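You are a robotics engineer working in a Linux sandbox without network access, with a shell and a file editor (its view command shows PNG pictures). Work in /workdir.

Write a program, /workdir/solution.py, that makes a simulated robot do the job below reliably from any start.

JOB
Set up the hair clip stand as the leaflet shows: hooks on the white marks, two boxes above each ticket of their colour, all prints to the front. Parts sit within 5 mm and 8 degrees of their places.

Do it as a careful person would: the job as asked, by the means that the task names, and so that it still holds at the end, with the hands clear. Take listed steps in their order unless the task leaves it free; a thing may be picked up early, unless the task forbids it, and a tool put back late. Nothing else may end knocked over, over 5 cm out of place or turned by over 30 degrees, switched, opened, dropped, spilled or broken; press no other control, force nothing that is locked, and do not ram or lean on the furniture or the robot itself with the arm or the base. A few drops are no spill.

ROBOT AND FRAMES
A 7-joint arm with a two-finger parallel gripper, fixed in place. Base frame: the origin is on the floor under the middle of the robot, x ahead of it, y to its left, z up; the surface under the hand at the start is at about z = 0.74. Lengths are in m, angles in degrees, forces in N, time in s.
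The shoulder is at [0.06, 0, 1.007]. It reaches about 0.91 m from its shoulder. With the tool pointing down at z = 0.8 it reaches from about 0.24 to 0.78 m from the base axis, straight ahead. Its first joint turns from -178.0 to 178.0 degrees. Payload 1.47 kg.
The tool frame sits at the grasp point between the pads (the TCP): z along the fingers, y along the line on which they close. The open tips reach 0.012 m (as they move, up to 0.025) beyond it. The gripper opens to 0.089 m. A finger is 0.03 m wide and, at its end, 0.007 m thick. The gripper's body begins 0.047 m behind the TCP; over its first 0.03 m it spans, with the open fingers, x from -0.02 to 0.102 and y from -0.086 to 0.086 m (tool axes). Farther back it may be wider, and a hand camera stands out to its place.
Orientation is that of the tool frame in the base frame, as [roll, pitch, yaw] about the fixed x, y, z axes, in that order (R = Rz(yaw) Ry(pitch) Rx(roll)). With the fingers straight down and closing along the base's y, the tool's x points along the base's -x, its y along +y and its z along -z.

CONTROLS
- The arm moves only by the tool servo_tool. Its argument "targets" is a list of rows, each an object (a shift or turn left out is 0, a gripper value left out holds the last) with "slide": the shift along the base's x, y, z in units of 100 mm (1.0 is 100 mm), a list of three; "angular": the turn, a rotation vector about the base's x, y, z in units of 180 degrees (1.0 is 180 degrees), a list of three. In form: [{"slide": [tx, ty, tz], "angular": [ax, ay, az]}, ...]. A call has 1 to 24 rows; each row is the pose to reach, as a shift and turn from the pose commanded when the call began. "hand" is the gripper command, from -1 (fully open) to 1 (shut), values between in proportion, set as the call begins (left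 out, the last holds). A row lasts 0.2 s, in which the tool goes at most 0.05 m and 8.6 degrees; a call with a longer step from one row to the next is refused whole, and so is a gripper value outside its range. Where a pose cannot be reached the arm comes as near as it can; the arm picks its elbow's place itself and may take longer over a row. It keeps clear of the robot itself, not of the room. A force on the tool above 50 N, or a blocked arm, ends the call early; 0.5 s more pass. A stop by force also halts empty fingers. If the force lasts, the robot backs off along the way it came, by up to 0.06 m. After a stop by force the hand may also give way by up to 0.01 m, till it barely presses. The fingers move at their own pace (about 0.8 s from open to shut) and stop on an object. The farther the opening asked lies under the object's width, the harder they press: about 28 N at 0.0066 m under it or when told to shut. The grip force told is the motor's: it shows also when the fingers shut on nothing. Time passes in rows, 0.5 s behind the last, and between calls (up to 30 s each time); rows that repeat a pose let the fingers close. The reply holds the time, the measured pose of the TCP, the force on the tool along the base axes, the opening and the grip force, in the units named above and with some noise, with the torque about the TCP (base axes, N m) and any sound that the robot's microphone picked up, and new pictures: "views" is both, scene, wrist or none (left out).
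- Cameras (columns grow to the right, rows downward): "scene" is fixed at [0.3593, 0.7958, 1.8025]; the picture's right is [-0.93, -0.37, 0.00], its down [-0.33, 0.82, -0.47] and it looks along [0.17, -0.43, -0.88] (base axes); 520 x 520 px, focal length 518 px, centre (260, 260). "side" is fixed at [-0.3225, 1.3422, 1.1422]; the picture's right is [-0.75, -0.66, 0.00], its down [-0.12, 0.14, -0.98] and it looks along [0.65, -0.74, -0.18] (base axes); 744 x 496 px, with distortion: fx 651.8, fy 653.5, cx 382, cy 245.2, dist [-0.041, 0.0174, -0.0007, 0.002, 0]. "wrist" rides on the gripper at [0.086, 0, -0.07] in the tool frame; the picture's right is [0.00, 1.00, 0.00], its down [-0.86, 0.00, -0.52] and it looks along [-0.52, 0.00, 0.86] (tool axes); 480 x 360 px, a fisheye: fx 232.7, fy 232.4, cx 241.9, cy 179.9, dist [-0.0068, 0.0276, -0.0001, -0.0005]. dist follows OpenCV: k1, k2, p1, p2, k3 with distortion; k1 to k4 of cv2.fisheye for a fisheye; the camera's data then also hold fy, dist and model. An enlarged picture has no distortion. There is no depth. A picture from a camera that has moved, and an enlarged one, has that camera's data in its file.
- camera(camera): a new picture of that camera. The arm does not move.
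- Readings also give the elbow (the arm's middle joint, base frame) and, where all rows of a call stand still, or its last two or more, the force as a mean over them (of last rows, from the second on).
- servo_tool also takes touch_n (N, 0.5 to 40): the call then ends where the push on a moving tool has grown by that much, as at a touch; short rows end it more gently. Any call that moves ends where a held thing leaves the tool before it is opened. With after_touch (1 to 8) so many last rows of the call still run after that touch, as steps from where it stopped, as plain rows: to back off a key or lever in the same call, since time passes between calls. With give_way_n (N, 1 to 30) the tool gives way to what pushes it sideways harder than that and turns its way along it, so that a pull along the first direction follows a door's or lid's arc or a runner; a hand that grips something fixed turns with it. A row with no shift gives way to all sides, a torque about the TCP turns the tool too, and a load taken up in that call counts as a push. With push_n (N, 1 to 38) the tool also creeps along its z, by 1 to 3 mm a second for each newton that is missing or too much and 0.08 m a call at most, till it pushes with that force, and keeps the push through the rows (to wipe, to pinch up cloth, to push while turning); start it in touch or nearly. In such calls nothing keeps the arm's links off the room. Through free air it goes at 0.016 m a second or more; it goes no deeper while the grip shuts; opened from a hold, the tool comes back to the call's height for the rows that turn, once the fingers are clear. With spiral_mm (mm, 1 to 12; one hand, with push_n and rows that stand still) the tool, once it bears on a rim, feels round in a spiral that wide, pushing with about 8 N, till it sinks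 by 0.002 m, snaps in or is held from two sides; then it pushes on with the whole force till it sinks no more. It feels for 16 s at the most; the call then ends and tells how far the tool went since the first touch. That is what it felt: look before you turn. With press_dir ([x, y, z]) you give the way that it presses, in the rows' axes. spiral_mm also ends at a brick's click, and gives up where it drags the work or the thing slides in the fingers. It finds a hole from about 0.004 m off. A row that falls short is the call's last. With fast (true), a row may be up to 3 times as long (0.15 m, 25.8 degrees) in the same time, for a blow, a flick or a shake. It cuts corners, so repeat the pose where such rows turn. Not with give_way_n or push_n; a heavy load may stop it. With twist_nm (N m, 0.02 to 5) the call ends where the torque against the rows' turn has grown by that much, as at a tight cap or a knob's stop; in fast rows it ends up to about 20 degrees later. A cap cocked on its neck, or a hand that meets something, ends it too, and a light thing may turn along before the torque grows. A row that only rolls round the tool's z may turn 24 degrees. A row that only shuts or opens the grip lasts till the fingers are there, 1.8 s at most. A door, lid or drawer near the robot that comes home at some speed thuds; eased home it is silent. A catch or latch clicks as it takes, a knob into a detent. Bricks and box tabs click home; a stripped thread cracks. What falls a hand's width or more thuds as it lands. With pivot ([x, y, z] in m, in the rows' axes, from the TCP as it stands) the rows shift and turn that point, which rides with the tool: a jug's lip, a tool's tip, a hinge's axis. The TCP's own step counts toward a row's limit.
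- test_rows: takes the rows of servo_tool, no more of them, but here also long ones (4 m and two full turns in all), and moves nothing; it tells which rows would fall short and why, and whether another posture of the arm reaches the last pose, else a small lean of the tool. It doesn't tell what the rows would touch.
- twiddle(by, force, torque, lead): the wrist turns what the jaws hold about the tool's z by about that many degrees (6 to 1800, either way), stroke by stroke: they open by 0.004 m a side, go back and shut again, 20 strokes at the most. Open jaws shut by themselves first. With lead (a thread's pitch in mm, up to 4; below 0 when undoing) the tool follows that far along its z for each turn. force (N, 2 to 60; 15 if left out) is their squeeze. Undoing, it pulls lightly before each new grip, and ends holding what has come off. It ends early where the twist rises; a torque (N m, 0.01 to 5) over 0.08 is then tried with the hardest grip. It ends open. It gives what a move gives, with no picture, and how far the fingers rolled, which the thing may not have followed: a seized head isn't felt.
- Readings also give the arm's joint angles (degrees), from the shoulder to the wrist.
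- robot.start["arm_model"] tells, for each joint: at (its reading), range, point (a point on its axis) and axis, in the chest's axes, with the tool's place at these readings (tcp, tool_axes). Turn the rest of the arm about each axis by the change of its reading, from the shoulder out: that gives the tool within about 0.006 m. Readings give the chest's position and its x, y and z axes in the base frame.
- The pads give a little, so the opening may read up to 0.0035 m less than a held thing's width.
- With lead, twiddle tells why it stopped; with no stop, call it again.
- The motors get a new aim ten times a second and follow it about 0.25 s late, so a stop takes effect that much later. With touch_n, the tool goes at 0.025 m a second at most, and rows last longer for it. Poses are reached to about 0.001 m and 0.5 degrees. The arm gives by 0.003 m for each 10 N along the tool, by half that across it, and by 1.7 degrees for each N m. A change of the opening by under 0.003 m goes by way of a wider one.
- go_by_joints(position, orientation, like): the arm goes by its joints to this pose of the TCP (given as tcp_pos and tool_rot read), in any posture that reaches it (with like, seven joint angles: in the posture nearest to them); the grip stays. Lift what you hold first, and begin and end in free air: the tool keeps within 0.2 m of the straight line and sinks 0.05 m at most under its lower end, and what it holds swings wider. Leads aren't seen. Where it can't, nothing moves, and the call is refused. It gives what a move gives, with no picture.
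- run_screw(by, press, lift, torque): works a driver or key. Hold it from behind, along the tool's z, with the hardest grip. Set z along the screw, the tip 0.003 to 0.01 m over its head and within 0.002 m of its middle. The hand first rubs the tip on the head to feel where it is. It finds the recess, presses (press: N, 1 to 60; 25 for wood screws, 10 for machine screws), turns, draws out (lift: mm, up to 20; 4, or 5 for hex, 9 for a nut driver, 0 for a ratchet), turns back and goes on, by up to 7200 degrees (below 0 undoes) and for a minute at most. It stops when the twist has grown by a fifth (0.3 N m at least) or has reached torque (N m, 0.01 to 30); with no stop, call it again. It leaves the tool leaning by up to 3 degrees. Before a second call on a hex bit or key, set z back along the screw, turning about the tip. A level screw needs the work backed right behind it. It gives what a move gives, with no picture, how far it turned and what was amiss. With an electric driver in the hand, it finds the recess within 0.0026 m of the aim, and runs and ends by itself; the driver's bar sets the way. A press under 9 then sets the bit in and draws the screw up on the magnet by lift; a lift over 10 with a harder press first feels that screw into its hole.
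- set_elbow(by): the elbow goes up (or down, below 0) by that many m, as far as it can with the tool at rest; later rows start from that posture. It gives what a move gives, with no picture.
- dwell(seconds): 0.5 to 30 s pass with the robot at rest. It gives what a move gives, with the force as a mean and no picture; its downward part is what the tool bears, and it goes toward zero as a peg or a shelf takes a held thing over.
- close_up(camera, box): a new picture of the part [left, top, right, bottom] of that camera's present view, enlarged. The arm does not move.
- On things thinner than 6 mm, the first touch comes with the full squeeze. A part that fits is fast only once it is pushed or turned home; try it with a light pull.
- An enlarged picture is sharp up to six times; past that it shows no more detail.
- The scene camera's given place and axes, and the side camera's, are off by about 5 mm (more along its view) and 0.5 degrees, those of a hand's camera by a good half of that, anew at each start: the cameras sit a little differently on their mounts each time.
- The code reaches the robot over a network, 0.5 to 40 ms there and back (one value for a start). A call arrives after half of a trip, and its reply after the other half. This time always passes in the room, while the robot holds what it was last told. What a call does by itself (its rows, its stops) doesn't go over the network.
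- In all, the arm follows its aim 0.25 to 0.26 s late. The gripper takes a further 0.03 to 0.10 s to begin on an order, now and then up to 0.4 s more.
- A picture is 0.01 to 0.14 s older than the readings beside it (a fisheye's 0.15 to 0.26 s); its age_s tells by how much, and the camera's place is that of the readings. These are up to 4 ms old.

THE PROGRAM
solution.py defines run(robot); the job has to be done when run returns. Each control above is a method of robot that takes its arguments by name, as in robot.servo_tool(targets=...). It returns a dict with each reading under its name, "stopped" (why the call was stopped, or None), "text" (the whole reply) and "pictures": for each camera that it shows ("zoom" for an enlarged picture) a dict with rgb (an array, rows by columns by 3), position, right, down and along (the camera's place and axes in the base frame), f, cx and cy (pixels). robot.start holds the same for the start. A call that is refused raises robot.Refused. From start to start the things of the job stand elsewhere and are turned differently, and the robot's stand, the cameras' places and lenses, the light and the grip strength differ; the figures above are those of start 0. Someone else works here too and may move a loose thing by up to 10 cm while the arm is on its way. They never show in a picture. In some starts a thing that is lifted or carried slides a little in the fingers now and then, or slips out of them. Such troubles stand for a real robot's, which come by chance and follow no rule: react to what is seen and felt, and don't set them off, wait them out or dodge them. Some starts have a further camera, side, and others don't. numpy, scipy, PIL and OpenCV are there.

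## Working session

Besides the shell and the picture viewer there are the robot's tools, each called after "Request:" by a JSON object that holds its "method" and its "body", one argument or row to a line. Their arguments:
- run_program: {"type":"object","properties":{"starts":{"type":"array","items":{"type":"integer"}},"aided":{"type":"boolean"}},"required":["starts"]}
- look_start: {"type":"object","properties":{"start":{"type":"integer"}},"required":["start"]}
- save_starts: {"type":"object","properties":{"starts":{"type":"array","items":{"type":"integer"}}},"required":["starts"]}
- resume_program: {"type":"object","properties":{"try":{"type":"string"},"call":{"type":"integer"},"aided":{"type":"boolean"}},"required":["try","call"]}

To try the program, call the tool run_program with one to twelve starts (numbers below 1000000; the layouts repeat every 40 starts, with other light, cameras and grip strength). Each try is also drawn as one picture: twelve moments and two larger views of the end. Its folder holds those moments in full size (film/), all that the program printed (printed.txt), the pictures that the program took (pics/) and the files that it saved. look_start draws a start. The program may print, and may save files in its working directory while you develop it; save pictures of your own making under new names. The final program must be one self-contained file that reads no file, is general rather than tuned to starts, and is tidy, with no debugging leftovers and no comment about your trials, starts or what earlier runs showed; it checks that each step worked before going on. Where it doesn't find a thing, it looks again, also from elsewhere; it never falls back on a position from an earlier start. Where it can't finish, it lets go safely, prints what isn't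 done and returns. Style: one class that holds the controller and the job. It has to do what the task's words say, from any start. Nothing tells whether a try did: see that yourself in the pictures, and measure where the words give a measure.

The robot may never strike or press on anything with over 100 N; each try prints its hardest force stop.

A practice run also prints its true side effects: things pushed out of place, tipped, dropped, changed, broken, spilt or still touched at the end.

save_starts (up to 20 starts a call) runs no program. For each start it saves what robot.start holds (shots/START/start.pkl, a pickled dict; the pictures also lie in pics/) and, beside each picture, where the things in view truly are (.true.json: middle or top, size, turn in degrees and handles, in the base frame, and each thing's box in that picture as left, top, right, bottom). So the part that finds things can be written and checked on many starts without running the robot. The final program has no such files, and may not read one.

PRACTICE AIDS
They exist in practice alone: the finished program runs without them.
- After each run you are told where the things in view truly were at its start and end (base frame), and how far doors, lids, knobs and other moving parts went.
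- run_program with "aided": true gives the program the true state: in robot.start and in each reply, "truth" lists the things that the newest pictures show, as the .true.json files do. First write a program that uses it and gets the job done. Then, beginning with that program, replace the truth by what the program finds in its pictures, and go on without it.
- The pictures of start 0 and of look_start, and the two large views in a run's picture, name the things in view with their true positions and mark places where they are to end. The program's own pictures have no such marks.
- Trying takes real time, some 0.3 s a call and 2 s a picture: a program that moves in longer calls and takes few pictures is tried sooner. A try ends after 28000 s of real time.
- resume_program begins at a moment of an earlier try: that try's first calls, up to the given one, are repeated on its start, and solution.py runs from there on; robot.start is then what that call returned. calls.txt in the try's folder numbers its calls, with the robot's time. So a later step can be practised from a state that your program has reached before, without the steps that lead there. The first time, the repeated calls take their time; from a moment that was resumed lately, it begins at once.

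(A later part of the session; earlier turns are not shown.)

```bash
cd /workdir && cat src/g_job.py
```

```text
# ---------------------------------------------------------------- the controller and the job

class HairClipStand:
    """Drives the arm, keeps track of the parts on the table, and does the leaflet's steps.

    A step that goes wrong raises an error, and is tried again from a new look.
    """

    def __init__(self, robot):
        self.robot, self.arm = robot, read_arm(robot.start)
        self.note(robot.start)
        self.aim = self.tool
        self.camera_on_tool = invert(self.tool) @ read_view(robot.start['pictures']['wrist']).given
        self.mount_error = np.eye(4)
        self.table_rgb = self.table = self.bare = self.free_radius = self.stand = None
        self.step = self.in_work = self.held = self.held_width = self.hold = None
        self.parts, self.steps = [], []

    # ------------------------------------------------------------ moving

    def note(self, reply):
        self.tool = shift(*np.multiply(reply['tcp_pos'], 1000)) @ turn('xyz', reply['tool_rot'])
        self.joints, self.opening = np.array(reply['joint angles']), reply['opening'] * 1000
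        return reply

    def moved(self, reply):
        """Takes in a move's readings and makes sure that a held part is still there."""
        self.note(reply)
        if self.held:
            self.held.came_from, self.held.pose = self.held.pose, self.tool @ invert(self.hold)
            if self.opening < 0.5 * self.held_width:
                self.aim, lost, self.held = self.tool, self.held, None
                raise RuntimeError(f'the {lost.kind} slipped out of the fingers')
        return reply['stopped']

    def jump(self, pose, joints, splits=3):
        """Goes to a pose in free air by the joints, which also ends closest to it; if refused, in shorter moves."""
        try:
            reply = self.robot.go_by_joints(
                position=list(pose[:3, 3] / 1000), like=list(joints),
                orientation=list(Rotation.from_matrix(pose[:3, :3]).as_euler('xyz', degrees=True)))
        except self.robot.Refused as refusal:
            if not splits:
                raise RuntimeError(f'a move was refused: {refusal}') from refusal
            halfway = (self.joints + joints) / 2
            self.jump(forward(self.arm, halfway[None])[0][0], halfway, splits - 1)
            return self.jump(pose, joints, splits - 1)
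        self.aim = pose
        if self.moved(reply) or difference(self.tool, pose)[0] > 6:
            self.aim = self.tool
            raise RuntimeError('a move through free air was stopped')

    def slide(self, poses, touch=None, pace=15.0):
        """Follows straight lines through the poses; with touch (N), tells whether a touch ended it."""
        start, path = self.aim, [self.aim]
        for pose in poses:
            distance, angle = difference(path[-1], pose)
            count, origin = max(1, int(np.ceil(max(distance / pace, angle / 5)))), path[-1]
            path += [blend(origin, pose, k / count) for k in range(1, count + 1)]
        rows = [{'slide': list((pose[:3, 3] - start[:3, 3]) / 100),
                 'angular': list(to_step(pose @ invert(start))[3:] / np.pi)} for pose in path[1:25]]
        reply = self.robot.servo_tool(targets=rows, **({'touch_n': touch} if touch else {}))
        self.aim = path[len(rows)]
        if self.moved(reply):
            passed = [blend(a, b, share) for a, b in zip(path, path[1:]) for share in np.linspace(0, 1, 30)]
            self.aim = min(passed, key=lambda pose: np.linalg.norm(pose[:3, 3] - self.tool[:3, 3]))
            if not touch:
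                raise RuntimeError('the hand met something on its way')
            return True
        return self.slide(path[25:], touch, pace) if len(path) > 25 else False

    def trim(self):
        """Takes out what the arm has left between its aim and its place."""
        for _ in range(2):
            miss = self.aim[:3, 3] - self.tool[:3, 3]
            if not 0.7 < np.linalg.norm(miss) < 5:
                break
            self.moved(self.robot.servo_tool(targets=[{'slide': list(0.8 * miss / 100)}] * 2))

    def line_up(self, pose):
        """Comes to a nearby pose in free air as exactly as the arm can."""
        (joints,), (strain,) = inverse(self.arm, pose[None], self.joints[None])
        if np.isinf(strain) or difference(self.tool, pose)[1] > 20:
            raise RuntimeError('the hand cannot be lined up')
        self.jump(pose, joints)
        self.trim()

    def set_opening(self, opening):
        hand = float(np.clip(1 - opening / 44.5, -1, 1))
        self.note(self.robot.servo_tool(targets=[{}], hand=hand))

    def obstacles(self, but=None):
        """The table, the robot's own column and every part that is not in the hand."""
        x, y, z = self.arm.shoulder
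        room = solids(np.eye(4), [block(-1500, 1500, -1500, 1500, TABLE_Z - 100, TABLE_Z),
                                  block(x - 80, x + 80, y - 80, y + 80, TABLE_Z, z + 70)])
        others = [solids(part.pose, part.shape.body) for part in self.parts if part not in (but, self.held)]
        return tuple(map(np.concatenate, zip(room, *others)))

    def leeway(self, joints):
        """Tool poses for rows of joint angles, and the least gap of hand, load and arm at each."""
        poses, obstacles = forward(self.arm, joints)[0], self.obstacles()
        gaps = np.minimum(clearance(poses, hand_blocks(self.opening), obstacles),
                          arm_clearance(self.arm, joints, obstacles))
        if self.held:
            gaps = np.minimum(gaps, clearance(poses @ invert(self.hold), self.held.shape.body, obstacles))
        return poses, gaps

    def way_margin(self, stops):
        """The least ratio of room left to room needed, on a way by the joints through these postures."""
        weights = np.array([1, 1, 1, 1, 0.4, 0.4, 0.25]) / 1.2
        joints = np.concatenate([np.linspace(a, b, int(np.abs((b - a) * weights).max()) + 2)
                                 for a, b in zip(stops, stops[1:])])
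        poses, gaps = self.leeway(joints)
        needed = np.full(len(gaps), 35.0)
        for end in (0, -1):
            away = np.linalg.norm(poses[:, :3, 3] - poses[end, :3, 3], axis=1)
            needed = np.minimum(needed, 0.7 * max(gaps[end], 4) + 0.15 * away)
        return (gaps / needed).min()

    def raised(self, joints, height):
        """A posture with the tool lifted to a height, and drawn in as far as the reach asks."""
        pose = forward(self.arm, joints[None])[0][0]
        inward = unit((self.arm.shoulder - pose[:3, 3]) * [1, 1, 0])
        options = np.array([shift(*inward * pull + [0, 0, max(0, height - pose[2, 3])]) @ pose
                            for pull in (0, 25, 50, 100, 150, 200, 250)])
        found, strain = inverse(self.arm, options, np.tile(joints, (len(options), 1)))
        usable = np.isfinite(strain) & (np.abs(found - joints).max(1) < 90)
        return found[usable.argmax()] if usable.any() else joints

    def clearest(self, ways):
        """The first of the ways that has room enough, else the one that has the most, with its margin."""
        best = None, -np.inf
        for way in ways:
            best = max(best, (way, self.way_margin(way)), key=lambda choice: choice[1])
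            if best[1] >= 1:
                break
        return best

    def lead_out(self, joints):
        """A posture near this one, back along the tool or to a side, from which the way up is free."""
        pose = forward(self.arm, joints[None])[0][0]
        offsets = [-distance * pose[:3, 2] for distance in (60, 120, 180)]
        offsets += [apply(turn('z', heading), [distance, 0, 10]) for distance in (60, 130) for heading in range(0, 360, 45)]
        poses = np.array([shift(*offset) @ pose for offset in offsets])
        found, strain = inverse(self.arm, poses, np.tile(joints, (len(poses), 1)))
        stops = [joints, *found[np.isfinite(strain)]]
        return self.clearest([joints, stop, self.raised(stop, TABLE_Z + 380)] for stop in stops)[0][1]

    def ways_between(self, start, end):
        """Ways from one posture to another, from the straight one to ever higher ones."""
        yield [start, end]
        for height in TABLE_Z + np.array([160, 220, 280, 340, 400, 460]):
            up, over = self.raised(start, height), self.raised(end, height)
            yield from ([start, up, end], [start, over, end], [start, up, over, end])

    def ways_to(self, joints):
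        """Ways to a posture: plain ones, then ones that first get out from under things, and in under them last."""
        yield from self.ways_between(self.joints, joints)
        for way in self.ways_between(self.lead_out(self.joints), self.lead_out(joints)):
            yield [self.joints, *way, joints]

    def lift_clear(self):
        """Rises gently from between things, as long as that brings nothing nearer."""
        for _ in range(4):
            poses = np.array([shift(z=z) @ self.aim for z in (0, 10, 20)])
            _, gaps = self.leeway(inverse(self.arm, poses, np.tile(self.joints, (3, 1)))[0])
            if gaps[0] > 8 or gaps.min() < gaps[0] - 1 or self.slide(poses[-1:], touch=4):
                break

    def travel(self, pose, joints):
        """Goes to a pose by the lowest way that keeps clear of everything known."""
        self.lift_clear()
        way, margin = self.clearest(self.ways_to(joints))
        if margin < 0.3:
            raise RuntimeError('there is no clear way')
        stops = []
        for a, b in zip(way, way[1:]):
            stops += list(np.linspace(a, b, int(np.ceil(np.abs(b - a)[:6].max() / 75 - 0.01)) + 1)[1:])
        for stop in stops[:-1]:
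            self.jump(forward(self.arm, stop[None])[0][0], stop)
        self.jump(pose, joints)

    # ------------------------------------------------------------ looking

    def wrist_view(self, picture):
        view = read_view(picture)
        view.camera, view.tool, view.opening = view.given @ self.mount_error, self.tool, self.opening
        return view

    def look(self):
        """A picture from the hand, once the arm has come to rest."""
        reply = self.robot.servo_tool(targets=[{}], views='wrist')
        self.moved(reply)
        return self.wrist_view(reply['pictures']['wrist'])

    def zoom(self, view, points, margin=12.0):
        """An enlarged picture of the points in the view just taken."""
        pixels, size = project(view, points), np.array(view.rgb.shape[1::-1])
        half = np.clip(np.ptp(pixels, axis=0).max() / 2 + margin, 40, 120)
        centre = np.clip((pixels.min(0) + pixels.max(0)) / 2, half, size - half)
        reply = self.robot.close_up(camera='wrist', box=[float(edge) for edge in np.r_[centre - half, centre + half]])
        return self.wrist_view(reply['pictures']['zoom'])

    def look_at(self, target, heading, tilt, distance):
        """Looks at a point from as nearly as it can the given way: heading and tilt of the line of sight."""
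        options = list(itertools.product((0, -25, 25, -50, 50, 180), (0, -12, -24, 10), range(0, 360, 45), (1, 1.25)))
        sights = np.array([turn('z', heading + swing) @ turn('y', -tilt - nod) @ DOWN for swing, nod, _, _ in options])
        poses = np.array([shift(*target) @ sight @ turn('z', 90 + roll) @ shift(z=-distance * scale)
                          for sight, (_, _, roll, scale) in zip(sights, options)]) @ invert(self.camera_on_tool)
        lean = np.degrees(np.arccos(np.clip(-poses[:, 2, 2], -1, 1)))
        costs = (np.degrees(np.arccos(np.clip(sights[:, :3, 2] @ sights[0, :3, 2], -1, 1))) / 6 + lean / 25
                 + [4 * (scale - 1) for *_, scale in options])
        wrists = poses[:, :3, 3] - 150 * poses[:, :3, 2]
        indoors = on_table(wrists, self.table, 70) | (np.linalg.norm((wrists - self.arm.shoulder)[:, :2], axis=1) < 500)
        poses, costs = poses[indoors & (lean < 65)], costs[indoors & (lean < 65)]
        joints, strain = postures(self.arm, poses)
        costs += strain + np.abs(joints - self.joints).max(1) / 150
        costs[self.leeway(joints)[1] < 25] = np.inf
        if not np.isfinite(costs).any():
            raise RuntimeError('there is no place to look from')
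        self.travel(poses[costs.argmin()], joints[costs.argmin()])
        return self.look()

    def heading_of(self, point):
        return np.degrees(np.arctan2(*(point - self.arm.shoulder)[1::-1]))

    def read_colours(self, views, covered=()):
        for view in views:
            if not hasattr(view, 'colours'):
                view.colours = colour_maps(view.rgb, self.table_rgb)
            view.open = open_pixels(view, covered)

    def others(self, part):
        return [other for other in self.parts if other is not part]

    def of_kind(self, *kinds):
        return [part for part in self.parts if part.kind in kinds]

    def loose(self, kind, colour):
        return [part for part in self.of_kind(kind) if part.colour == colour and not part.mounted]

    def look_closely(self, part):
        """A picture of a part from where the hand is, and an enlarged one."""
        view = self.look()
        return [view, self.zoom(view, apply(part.pose, part.shape.points))]

    def look_around(self, target, distance, tilt=22, swings=(70, 180, -70)):
        """Pictures of a place from several sides."""
        return [self.look_at(target, self.heading_of(target) + swing, tilt, distance) for swing in swings]

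    def refit(self, part, views, slack, least=0.55, **options):
        """Fits a part to the views, and tells whether it is about where it was taken to be."""
        before = part.pose
        fit_edges([part], views, slack, self.others(part), **options)
        if part.support < least:
            part.pose = before
        elif part is self.stand:
            pose, part.pose = part.pose, before
            self.shift_stand(pose)
        return part.support >= least

    def turn_to_print(self, part, views):
        """Turns a part's model round if the views show its print on the other side; tells if it did."""
        wrong = print_evidence(views, part, self.parts) < -0.06
        if wrong:
            part.pose = part.pose @ turn('z', 180)
        return wrong

    # ------------------------------------------------------------ finding the parts

    def find(self, views, kind, colour=None, wanted=1, centre=None, radius=None):
        """The best few places of a kind of part, over the whole table or, from close views, about a centre."""
        close = centre is not None and kind in HOLDERS
        if centre is None:
            centre, radius = (self.table.min(0) + self.table.max(0)) / 2, np.ptp(self.table, axis=0).max() / 2
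        taken = [part for part in self.parts if HOLDERS.get(kind) != part.kind and HOLDERS.get(part.kind) != kind
                 and not part.mounted and part is not self.held]

        def allowed(places):
            free = on_table(places, self.table, -40 if kind == 'leaflet' else -10)
            return free & (distance_to(places + [0, 0, 5], bodies_of(taken)).min(-1) > 4) if taken else free
< truncated lines 283-556 >
... part.kind == 'sign':
                # From above the sign shows only its edge, which tells too little of where its ends are.
                seen &= difference(before, part.pose)[0] < 7
                part.pose = part.pose @ shift(x=(invert(part.pose) @ before)[0, 3])
            if not seen:
                raise RuntimeError(f'the {part.kind} is not where it was')
            if difference(before, part.pose)[0] < 5 and (part.mounted or not self.turn_to_print(part, views)):
                return plan
        raise RuntimeError(f'the {part.kind} could not be measured')

    def pick(self, part, route, spare=False):
        """Grips a part in a way that suits the route, and lifts it."""
        plan = self.hover(part, route, spare)
        pose = part.pose @ plan.reach
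        self.line_up(pose @ shift(z=-30))
        if self.slide([pose], touch=5) and difference(self.tool, pose)[0] > 2:
            raise RuntimeError(f'the fingers met something beside the {part.kind}')
        self.trim()
        self.set_opening(0)
        if not -4.5 < self.opening - plan.width < 3:
            raise RuntimeError(f'the fingers did not close on the {part.kind}')
        miss = (invert(self.aim) @ self.tool)[:3, 3] * [1, 0, 1]
        part.lay, lift = part.pose, self.lift_for(part)
        self.held, self.held_width, self.hold = part, plan.width, plan.hold @ shift(*miss)
        self.slide([shift(z=lift) @ self.aim], pace=12)

    def carry(self, route, above=0.0):
        """Takes the held part to the beginning of a route, or to a height above that."""
        (cost,), (joints,) = self.rate_route(self.held, self.hold[None], self.held_width, route)
        if not np.isfinite(cost):
            raise RuntimeError(f'the {self.held.kind} cannot be placed as it is held')
        pose = route[0] @ self.hold
        if above:
            joints = self.raised(joints, pose[2, 3] + above)
            pose = forward(self.arm, joints[None])[0][0]
        self.travel(pose, joints)

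    def measure_held(self):
        """Finds out whether the held part has slid or turned between the pads; returns the pictures."""
        part, across, views = self.held, self.tool[:3, 1], self.look_closely(self.held)
        level = unit(np.cross(across, [0, 0, 1]) + 1e-3 * self.tool[:3, 0])
        axes = np.transpose([level, across, np.cross(level, across)])
        fits = []
        for drop, part.pose in [(drop, shift(z=-drop) @ part.pose) for drop in DROPS[part.kind]]:
            fit_edges([part], views, HELD[part.kind], self.others(part), axes=axes)
            fits.append((part.support - drop / 200, part.pose))
            if part.support > 0.72:
                break
        merit, part.pose = max(fits, key=lambda fit: fit[0])
        if merit < 0.5 and not self.refit(part, views, SLIPPED[part.kind], 0.45, axes=axes, reaches=WIDE_REACHES):
            raise RuntimeError(f'the {part.kind} has shifted too far in the fingers')
        self.hold = invert(part.pose) @ self.tool
        return views

    def bring(self, step):
        """Takes the held part to the stand in two stages, looking at both after each."""
        for _ in range(3):
            self.carry(route_for(step, self.stand), above=130)
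            views = self.measure_held()[:1]
            if self.turn_to_print(self.held, views):
                self.hold = invert(self.held.pose) @ self.tool
                continue
            if self.refit(self.stand, views, LEVEL):
                self.carry(route_for(step, self.stand))
                if self.refit(self.stand, self.measure_held(), LEVEL):
                    return
            self.find_stand()
        raise RuntimeError('the stand could not be measured')

    def insert(self, route):
        """Takes the held part along a route into its place, feeling to the sides if it catches."""
        kind = self.held.kind
        for nudge in NUDGES[kind]:
            poses = [shift(*route[-1][:3, :3] @ nudge) @ pose @ self.hold for pose in route]
            if kind == 'box':
                poses[3:] = [pose @ self.hold for pose in route[3:]]
            self.line_up(poses[1])
            self.slide(poses[2:-1] + [shift(z=-1.5) @ poses[-1]], touch=4 if kind == 'box' else 7, pace=5)
            if difference(self.tool, poses[-1])[0] < NEAR_ENOUGH[kind]:
                return
            self.slide(poses[1:2], pace=5)
        self.slide(poses[:1], pace=5)
        raise RuntimeError(f'the {kind} did not go in')

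    def release(self):
        self.held = None
        self.set_opening(self.held_width + 2 * RELEASE_GAP)
        self.slide([self.aim @ shift(z=-BACK_OFF)], pace=12)

    def set_down(self, route):
        """Lowers the held part at the end of a route, till it rests or the fingers all but touch, and lets go."""
        self.carry(route)
        self.line_up(route[1] @ self.hold)
        pose = route[-1] @ self.hold
        room, = clearance([pose], hand_blocks(self.held_width + 2 * RELEASE_GAP), self.obstacles())
        self.slide([shift(z=-min(room - 1, 2 * SET_DOWN_GAP)) @ pose], touch=4, pace=5)
        self.release()

    def put_aside(self):
        """Sets the held part down wherever that can be done as it is held."""
        for route in self.resting_routes(self.held):
            if np.isfinite(self.rate_route(self.held, self.hold[None], self.held_width, route)[0][0]):
                return self.set_down(route)
        raise RuntimeError(f'there is no place to set the {self.held.kind} down')

    def let_go(self):
        """Lowers the held part where it is till it rests on something, and opens the hand."""
        self.slide([shift(z=TABLE_Z - self.aim[2, 3]) @ self.aim], touch=3, pace=8)
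        self.release()

    def regrip(self, part, route):
        """Moves a part that cannot be taken along the route as it lies to where it can, or else is easiest to grip."""
        start, options, choices = part.pose, list(self.pick_options(part, spare=True)), []
        asides = (aside for aside in self.resting_routes(part) if options and self.plan(part, aside, options))
        for aside in itertools.islice(asides, 16):
            part.pose = shift(z=-SET_DOWN_GAP) @ aside[-1]
            further = list(self.pick_options(part))
            helps, part.pose = bool(further and self.plan(part, route, further)), start
            choices.append((np.inf if helps else sum(len(batch.chosen) for batch in further), aside))
            if helps:
                break
        if not choices:
            raise RuntimeError(f'there is no way to grip the {part.kind}')
        _, aside = max(choices, key=lambda choice: choice[0])
        self.pick(part, aside, spare=True)
        self.set_down(aside)

    # ------------------------------------------------------------ the job

    def choose(self, step, route):
        """The loose part to use for a step: one that went astray, else the easiest to take."""
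        parts, choices = self.loose(step.kind, step.colour), []
        for part in [part for part in parts if part.astray] or parts:
            for part.pose in [part.pose @ symmetry for symmetry in SYMMETRIES.get(part.kind, [np.eye(4)])]:
                choices.append((getattr(self.plan(part, route), 'cost', np.inf), -part.pose[2, 2], part, part.pose))
        if not choices:
            raise RuntimeError(f'no {step.kind} was found')
        *_, part, part.pose = min(choices, key=lambda choice: choice[:2])
        return part

    def choose_swing(self, step):
        """Where the arm hardly reaches a rod, has the box threaded on swung outward, with the hand leaning."""
        grips, costs = GRIPS['box'][0], {}
        for step.swing in both_ways(0, 4, 8, 12, 16):
            rated, _ = self.rate_route(None, grips.holds, grips.width, route_for(step, self.stand))
            costs[step.swing] = np.sort(rated + grips.costs)[5] + abs(step.swing) / 4
            if costs[0] < 5:
                break
        step.swing = min(costs, key=costs.get)

    def mount(self, step):
        """Fetches a loose part for a step and puts it in its place."""
        if step.kind == 'box':
            self.choose_swing(step)
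        route = route_for(step, self.stand)
        for _ in range(4):
            self.search(step)
            part = self.in_work = self.choose(step, route)
            if self.plan(part, route):
                break
            self.regrip(part, route)
            self.forget_part()
        else:
            raise RuntimeError(f'the {step.kind} could not be set right')
        self.pick(part, route)
        self.bring(step)
        # From here on, even a part that slips may drop into its place; the inspection will tell.
        part.mounted, step.part = True, part
        self.insert(route_for(step, self.stand))
        self.release()

    def adjust(self, step):
        """Shifts a part that is on the stand, but not quite in its place."""
        part, seat = step.part, self.stand.pose @ seat_of(step, self.stand)
        if part.kind != 'box' and misfit(step, self.stand)[1] > 4:
            part.mounted, part.astray, step.part = False, True, None
            return self.mount(step)
        if part.kind == 'hook':
            seat = shift(*seat[:3, 3] - part.pose[:3, 3]) @ part.pose
        route = [shift(z=3) @ seat, seat]
        self.in_work = part
        self.pick(part, route)
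        try:
            self.slide(route[:1] @ self.hold, touch=7, pace=4)
            self.trim()
            self.slide(route[1:] @ self.hold, touch=7, pace=4)
        finally:
            self.release()

    def locate_mounted(self, step, views):
        """Fits a step's part to the views, and tells whether it is on the stand."""
        part, fits = step.part, []
        for number, part.pose in enumerate(likely_poses(step, self.stand)):
            fit_edges([part], views, MOUNTED[part.kind], self.others(part), axes=self.stand.pose[:3, :3],
                      reaches=(4, 3, 2, 1.5, 1, 1))
            if number == 0 and part.support > 0.75:
                return True
            colour = colour_support(views[::2], part, self.parts) - 0.6 if part.kind == 'box' else 0
            if all(apart(part, other, 12) for other in self.of_kind(part.kind) if other is not part):
                fits.append((part.support + colour - 0.01 * number, part.pose))
        merit, part.pose = max(fits, key=lambda fit: fit[0], default=(0, part.pose))
        return merit > 0.55 or (part.kind != 'box' and self.refit(part, views, PLAY, 0.64, axes=self.stand.pose[:3, :3]))

    def inspect(self):
        """Measures what is on the stand, and strikes out the steps whose part is gone.

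        Hooks and boxes show best from the stand's ends, the bar and the sign from its front.
        """
        hooked = any(step.part for step in self.steps if step.kind == 'hook')
        steps = [step for step in self.steps if step.part and not (step.kind == 'bar' and hooked)]
        for _ in range(2):
            target, views = apply(self.stand.pose, [0, np.mean(ROWS), 150]), []
            swings = [0, 90, 180] if any(step.kind in ('bar', 'sign') for step in steps) else [0, 180]
            for swing in swings[::1 if (self.tool[:3, 3] - target) @ self.stand.pose[:3, 0] < 0 else -1]:
                views.append(self.look_at(target, yaw_of(self.stand.pose) + swing, 36, 280))
                views.append(self.zoom(views[-1], apply(self.stand.pose, INSPECTED)))
            if self.refit(self.stand, views, LEVEL):
                break
            self.find_stand()
        else:
            raise RuntimeError('the stand could not be measured')
        self.read_colours(views[::2])
        for step in steps:
            if (step.base and not step.base.part) or not self.locate_mounted(step, views):
                print(f'the {step.name} is not on the stand')
                self.parts.remove(step.part)
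                step.part, step.trail = None, [middle_of(step.part)]
        if hooked and not any(step.part for step in self.steps if step.kind == 'hook'):
            self.inspect()

    def forget_part(self):
        """Notes where the part in work was last, or was being carried, so that it is looked for there."""
        part, self.in_work = self.in_work, None
        ends = middle_of(part), apply(part.came_from, part.shape.middle)
        self.step.trail = list(np.linspace(*ends, 2 + int(np.linalg.norm(np.subtract(*ends)) / 250)))
        self.parts.remove(part)

    def free_hand(self):
        """Gets the hand empty and away from the part in work."""
        if self.held:
            self.held.mounted, self.step.part = False, None
            self.put_aside()
        elif self.in_work:
            self.set_opening(max(self.opening, 30))
            self.slide([self.aim @ shift(z=-BACK_OFF)], touch=6)

    def recover(self):
        """Frees the hand after a mishap; a loose part that was in work has to be found anew."""
        for action in (self.free_hand, self.free_hand, self.let_go):
            try:
                action()
            except Exception as trouble:
                print(trouble)
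            if not self.held:
                break
        if self.in_work and not self.in_work.mounted and not self.held:
            self.forget_part()

    def attempt(self, action, *arguments):
        """Does an action, and clears up after it if it goes wrong."""
        try:
            action(*arguments)
        except Exception as trouble:
            print(trouble)
            self.recover()
        self.in_work = None

    def next_step(self):
        """The first step that needs work and has tries left; none once a part cannot be mounted."""
        for step in self.steps:
            if not step.part:
                return step if step.tries < 6 else None
            along, up, turned = misfit(step, self.stand)
            hemmed = any(other.part for other in self.steps if step in (other.base, other.behind))
            askew = turned > 6.5 if step.kind == 'box' else up > 4
            slid = step.kind in ('hook', 'box') and abs(along) > (3.5 if hemmed else 2.2)
            if step.tries < 6 and (askew or slid):
                return step

    def run(self):
        for radius, height in SWEEPS:
            if not self.steps:
                self.attempt(self.survey, radius, height)
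        while not self.held and self.next_step():
            self.step = self.next_step()
            self.step.tries += 1
            self.attempt(self.adjust if self.step.part else self.mount, self.step)
            self.attempt(self.inspect)
        self.report()

    def report(self):
        if not self.steps:
            print('Nothing is done: the stand was not found.')
        for step in self.steps:
            along, up, turned = misfit(step, self.stand) if step.part else [np.inf] * 3
            if np.hypot(along, up) > 5 or turned > 8:
                print(f'Not done: the {step.name} is not in its place.')
```

```bash
cd /workdir && sed -n 280,560p src/g_job.py
```

```text
        def allowed(places):
            free = on_table(places, self.table, -40 if kind == 'leaflet' else -10)
            return free & (distance_to(places + [0, 0, 5], bodies_of(taken)).min(-1) > 4) if taken else free

        found = [part for rest in RESTS.get(kind, [np.eye(4)])
                 for part in candidates(views, kind, colour, rest, centre, radius, allowed, 2 + 2 * wanted)]
        for part in found:
            fit_edges([part], views, LOOSE if close else STANDING, self.parts if close else self.of_kind('stand'))
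        best = []
        for part in sorted(found, key=lambda part: -part.score - part.support):
            least_support, least_merit = SURE[kind] if close else (0, 0.9)
            sure = part.support > least_support and part.score + part.support > least_merit
            if sure and all(apart(part, other) for other in best + self.of_kind(kind)):
                best.append(part)
        for part in best[:wanted]:
            if kind in ('box', 'sign', 'leaflet') and part.pose[:2, 1] @ (part.pose[:3, 3] - self.arm.shoulder)[:2] < 0:
                part.pose = part.pose @ turn('z', 180)
        return best[:wanted]

    def find_fallen(self, views, kind, colour, centre, guesses):
        """The likeliest place, if there is any, of a part that rests any way up on the things known."""
        obstacles = self.obstacles()
        found = tumbled(views, kind, colour, centre, self.table, obstacles)
        found += [part for part in guesses if part.colour == colour]
        for part in found:
            part.astray = True
            fit_edges([part], views, TUMBLED, self.parts)
        found = [part for part in found if -7 < clearance([part.pose], part.shape.body, obstacles)[0] < 5
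                 and part.support > 0.45 and all(apart(part, other) for other in self.of_kind(kind))]
        return sorted(found, key=lambda part: -part.support - 0.15 * part.score)[:1]

    def sweep(self, radius, height):
        """Pictures of the whole table from an arc high above it."""
        scene = read_view(self.robot.start['pictures']['scene'])
        green = table_pixels(scene.rgb)
        self.table_rgb = np.median(scene.rgb[green], axis=0)
        rays = np.c_[(np.argwhere(green)[::20, ::-1] - scene.centre) / scene.focal, np.ones(green.sum())[::20]]
        rays = rays @ scene.camera[:3, :3].T
        points = scene.camera[:3, 3] + rays * (TABLE_Z - scene.camera[2, 3]) / rays[:, 2:]
        right, left = np.percentile([self.heading_of(point) for point in points], [2, 98])
        views = []
        for heading in np.linspace(left - 10, right + 10, 5):
            pose = (shift(*self.arm.shoulder[:2]) @ turn('z', heading) @ shift(radius, 0, TABLE_Z + height)
                    @ turn('y', -35) @ turn('z', 180) @ DOWN)
            self.travel(pose, postures(self.arm, [pose])[0][0])
            views.append(self.look())
        self.table_rgb = np.median(np.concatenate([view.rgb[table_pixels(view.rgb)] for view in views]), axis=0)
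        return views

    def survey(self, radius, height):
        """Finds the things on the table, measures the stand, and lists the steps by its tickets."""
        views = self.sweep(radius, height)
        self.parts = []
        self.read_colours(views)
        self.bare, self.free_radius = bare_table(views)
        self.table = cv2.convexHull(self.bare[:, :2].astype(np.float32))[:, 0]
        for kind in ('stand', 'leaflet'):
            self.parts += self.find(views, kind)
            self.read_colours(views, self.parts)
        if not self.of_kind('stand'):
            raise RuntimeError('the stand was not found')
        self.stand, = self.of_kind('stand')
        self.study_stand(views)
        tickets = self.read_tickets()
        for kind in ('carton', 'hook holder', 'sign'):
            self.parts += self.find(views, kind)
        for sign in self.of_kind('sign'):
            self.parts += self.find(views, 'sign holder', centre=middle_of(sign), radius=130)
        for kind in ('bar holder', 'bar'):
            self.parts += self.find(views, kind)
        for kind in ('box', 'sign', 'hook'):
            for part in self.of_kind(HOLDERS[kind]) or self.of_kind(kind):
                self.take_stock(middle_of(part), kind)
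        self.steps = list_steps(tickets, self.remote_marks())

    def remote_marks(self):
        """The marks at which the tip of a hook is all but out of the arm's reach."""
        tips = apply(self.stand.pose @ BAR_SEAT, ROD[-1] + np.outer(MARKS, [1, 0, 0]))
        return np.compress(np.linalg.norm((tips - self.arm.shoulder)[:, :2], axis=1) > 685, MARKS)

    def take_stock(self, place, kind):
        """Looks closely round a place, and there finds anew the loose parts of a kind, and their holder.

        If any are missing, it looks again from lower down, also for parts that have fallen over.
        """
        target, distance = np.r_[place[:2], TABLE_Z + 25], 240 if kind == 'hook' else 310
        views = self.look_around(target, distance)
        known, fallen = self.parts, []
        self.parts = [part for part in known if part.mounted or part.kind not in (kind, HOLDERS[kind])
                      or np.linalg.norm((middle_of(part) - place)[:2]) > 170]
        for again in (False, True):
            self.read_colours(views, self.of_kind('stand', 'leaflet'))
            if not self.of_kind(HOLDERS[kind]):
                self.parts += (self.find(views, HOLDERS[kind], centre=place, radius=200)
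                               or [part for part in known if part.kind == HOLDERS[kind]])
            for colour in self.missing(kind):
                self.parts += self.find(views, kind, colour, self.missing(kind)[colour], place, 200)
            fallen = [part for colour in self.missing(kind)
                      for part in self.find_fallen(views, kind, colour, place, fallen)]
            if again or not self.missing(kind):
                self.parts += [part for part in fallen if part.support > SURE[kind][0]]
                break
            views += self.look_around(middle_of(fallen[0]) if fallen else target, distance, 42, (-90, 0, 90, 180))
        for part in self.of_kind(kind):
            if not part.mounted:
                self.stand_in_carton(part, views)
                self.turn_to_print(part, views)

    def stand_in_carton(self, part, views):
        """Sets a box that seems to stand in the carton level on its floor, where the views agree with that."""
        for carton in self.of_kind('carton') if part.kind == 'box' else []:
            before, place = part.pose, invert(carton.pose) @ part.pose
            if place[2, 2] > 0.99 and inside(place[None, :3, 3], carton.shape.blocks, 6).any():
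                support, _ = edge_support(part, views, self.parts)
                part.pose = shift(*before[:2, 3], TABLE_Z) @ turn('z', yaw_of(before)) @ RESTS['box'][0]
                if not self.refit(part, views, LEVEL, max(0.5, support - 0.12)):
                    part.pose = before

    def missing(self, kind):
        """How many parts of a kind have yet to be found, by colour."""
        return STOCK[kind] - Counter(part.colour for part in self.of_kind(kind))

    def search(self, step):
        """Looks for a step's part where it may have got lost, then at its holder, the stand and all over the table."""
        places = step.trail + [middle_of(part) for part in self.of_kind(HOLDERS[step.kind]) + [self.stand]]
        places += [apply(shift(*self.arm.shoulder) @ turn('z', heading), [radius, 0, 0])
                   for radius, stride in ((450, 30), (700, 20)) for heading in range(-180, 180, stride)]
        places = np.array(places) * [1, 1, 0]
        for place in spread_out(places[on_table(places, self.table, -60)], 130):
            if self.missing(step.kind)[step.colour]:
                self.take_stock(place, step.kind)

    def find_stand(self):
        """Finds the stand near its last place, and takes what is on it along."""
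        stand = self.stand
        views = self.look_around(apply(stand.pose, [0, 0, 70]), 420)
        self.read_colours(views, self.of_kind('leaflet'))
        known, self.parts = self.parts, self.of_kind('leaflet')
        found = self.find(views, 'stand', centre=middle_of(stand), radius=160)
        self.parts = known
        if not found:
            raise RuntimeError('the stand was not found')
        self.shift_stand(found[0].pose)

    def shift_stand(self, pose):
        change = pose @ invert(self.stand.pose)
        for part in self.parts:
            if part.mounted or part is self.stand:
                part.pose = change @ part.pose

    def study_stand(self, far_views):
        """Measures the stand, and with it the hand camera's true place."""
        target, front = apply(self.stand.pose, [0, 0, 70]), yaw_of(self.stand.pose) + 90
        swings = sorted((0, 90, 180, 270), key=lambda swing: (self.heading_of(target) - front - swing) % 360)
        views = [self.look_at(target, front + swing, 30, 330) for swing in swings]
        error = fit_edges([self.stand], views + far_views, [10, 10, 1, 0.05, 0.05, 5],
                          mount_slack=[3, 3, 4, 0.4, 0.4, 0.4], reaches=(8, 6, 4, 3, 2, 1.5, 1, 1, 1))
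        if min(edge_support(self.stand, [view], [self.stand])[0] for view in views) < 0.6:
            raise RuntimeError('the stand could not be measured')
        self.mount_error = self.mount_error @ error

    def read_tickets(self):
        """The colour of the ticket under each mark."""
        view = self.look_at(apply(self.stand.pose, [0, -72, 25]), yaw_of(self.stand.pose) + 90, 40, 230)
        self.read_colours([view])
        if not self.refit(self.stand, [view], LEVEL):
            raise RuntimeError('the stand is not where it was')

        def match(x, colour):
            pixels = project(view, apply(self.stand.pose, patch(x - 26, x + 26, -75.3, 24, 31)))
            return sample(view.colours[colour], pixels[None]).mean()

        order = max(itertools.permutations(BOX_COLOURS), key=lambda colours: sum(map(match, MARKS, colours)))
        return dict(zip(MARKS, order))

    # ------------------------------------------------------------ planning a grasp

    def rate(self, poses, hand, obstacles):
        """For rows of tool poses close to each other, a cost by their gaps and strain, and the first postures."""
        gaps = clearance(poses.reshape(-1, 4, 4), hand, obstacles, 8).reshape(poses.shape[:2])
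        costs, first = gap_costs(gaps.min(1) + (GRASP_ERROR if self.held else 0)), np.zeros((len(poses), 7))
        clear = np.isfinite(costs)
        if clear.any():
            first[clear], strain = postures(self.arm, poses[clear, 0])
            for column in range(poses.shape[1]):
                joints, more = inverse(self.arm, poses[clear, column], first[clear])
                usable = (np.abs(joints - first[clear]).max(1) < 60) & (arm_clearance(self.arm, joints, obstacles) > 5)
                strain = np.where(usable, np.maximum(strain, more), np.inf)
            costs[clear] += strain + lean_costs(poses[clear, 0])
        return costs, first

    def rate_route(self, part, holds, width, route):
        """Costs and first postures for taking a part along a route with these holds, and letting go."""
        poses = [pose @ holds for pose in route] + [route[-1] @ holds @ shift(z=-back) for back in (25, BACK_OFF)]
        hand = hand_blocks(width + 2 * RELEASE_GAP, 2 * RELEASE_GAP)
        return self.rate(np.stack(poses, 1), hand, self.obstacles(but=part))

    def lift_for(self, part):
        """How far a part is first lifted straight up: out of its holder or off its ground, never into what is above."""
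        if part.mounted:
            return 3
        heights = np.arange(10, (LIFTS[part.kind] if part.pose[2, 2] > 0.95 else 30) + 1, 10)
        gaps = clearance([shift(z=z) @ part.pose for z in heights], part.shape.body, self.obstacles(but=part))
        nearing = (np.diff(gaps) < -1.5) & (gaps[1:] < 15)
        return heights[nearing.argmax() if nearing.any() else -1]

    def pick_options(self, part, spare=False):
        """Batches of the grips with which the hand can go down to a part, close on it alone and lift it."""
        batches, others, lift = [], self.obstacles(but=part), self.lift_for(part)
        for grips in GRIPS[part.kind] + SPARE_GRIPS[part.kind] * spare:
            picks = part.pose @ grips.reaches
            wrists = np.linalg.norm(picks[:, :3, 3] - 150 * picks[:, :3, 2] - self.arm.shoulder, axis=1)
            least = grips.costs + lean_costs(picks)
            order = np.argsort(least)
            order = order[(picks[order, 2, 2] < -0.45) & (wrists[order] < 750)]
            batches += [(least[order[i]], grips, order[i:i + 150]) for i in range(0, len(order), 150)]
        for least, grips, batch in sorted(batches, key=lambda batch: batch[0]):
            closing = hand_blocks(grips.opening, grips.opening - grips.width)
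            costs = grips.costs[batch] + gap_costs(clearance(part.pose @ grips.reaches[batch], closing, others, 8))
            batch, costs = batch[np.isfinite(costs)], costs[np.isfinite(costs)]
            if not len(batch):
                continue
            picks = part.pose @ grips.reaches[batch]
            stops = [picks @ shift(z=-back) for back in (BACK_OFF, 30, 12, 0)]
            stops += [shift(z=share * lift) @ picks for share in (0.4, 1)]
            more, joints = self.rate(np.stack(stops, 1), hand_blocks(grips.opening), self.obstacles())
            usable = np.isfinite(more)
            if usable.any():
                yield Record(least=least, grips=grips, chosen=batch[usable], costs=(costs + more)[usable],
                             joints=joints[usable])

    def plan(self, part, route, options=None):
        """The best grip with which the part can be both picked up and taken along the route."""
        best = None
        for batch in options or self.pick_options(part):
            if best and best.cost < batch.least:
                break
            grips = batch.grips
            costs = batch.costs + self.rate_route(part, grips.holds[batch.chosen], grips.width, route)[0]
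            i = costs.argmin()
            if costs[i] < (best.cost if best else np.inf):
                best = Record(cost=costs[i], width=grips.width, opening=grips.opening, joints=batch.joints[i],
                              hold=grips.holds[batch.chosen[i]], reach=grips.reaches[batch.chosen[i]])
        return best

    def resting_routes(self, part):
        """Routes to roomy places nearby for setting a part down: upright if it can be, at last as it is."""
        heights = np.array([60, 25, SET_DOWN_GAP])
        if part.kind == 'sign':
            for holder, yaw in itertools.product(self.of_kind('sign holder'), (0, 180)):
                yield [shift(z=z) @ holder.pose @ turn('z', yaw) @ RESTS['sign'][0] for z in heights]
        reach = np.linalg.norm((self.bare - self.arm.shoulder)[:, :2], axis=1)
        costs = np.linalg.norm(self.bare - middle_of(part), axis=1) / 6 - np.minimum(self.free_radius, 150)
        usable = (self.free_radius > 35) & (reach > 300) & (reach < 680) & on_table(self.bare, self.table, 70)
        spots, around = spread_out(self.bare[usable][np.argsort(costs[usable])], 70), bodies_of(self.others(part))
        for rest in SET_DOWN[part.kind] + [part.lay if part is self.held else part.pose]:
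            lowest = apply(rest, part.shape.points)[:, 2].min()
            rest = shift(*-apply(rest, part.shape.middle)[:2], -lowest) @ rest
            places = (shift(*spot) @ turn('z', yaw) @ rest for spot in spots for yaw in range(0, 360, 45))
            roomy = (place for place in places if clearance([place], part.shape.body, around)[0] > 25
                     and on_table(apply(place, part.shape.points), self.table, 35).all())
            for place in itertools.islice(roomy, 56):
                yield [shift(z=z) @ place for z in heights]

    # ------------------------------------------------------------ picking and placing

    def hover(self, part, route, spare):
        """Brings the open hand over a part, as a fresh look shows it, and returns the plan for its grasp."""
        for _ in range(4):
            plan, before = self.plan(part, route, self.pick_options(part, spare)), part.pose
            if not plan:
                raise RuntimeError(f'there is no way to grip the {part.kind}')
            self.set_opening(plan.opening)
            self.travel(part.pose @ plan.reach @ shift(z=-BACK_OFF), plan.joints)
            views = self.look_closely(part)
            seen = self.refit(part, views, LEVEL) or self.refit(part, views, LEVEL, reaches=WIDE_REACHES)
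            if part.kind == 'sign':
                # From above the sign shows only its edge, which tells too little of where its ends are.
                seen &= difference(before, part.pose)[0] < 7
                part.pose = part.pose @ shift(x=(invert(part.pose) @ before)[0, 3])
            if not seen:
```

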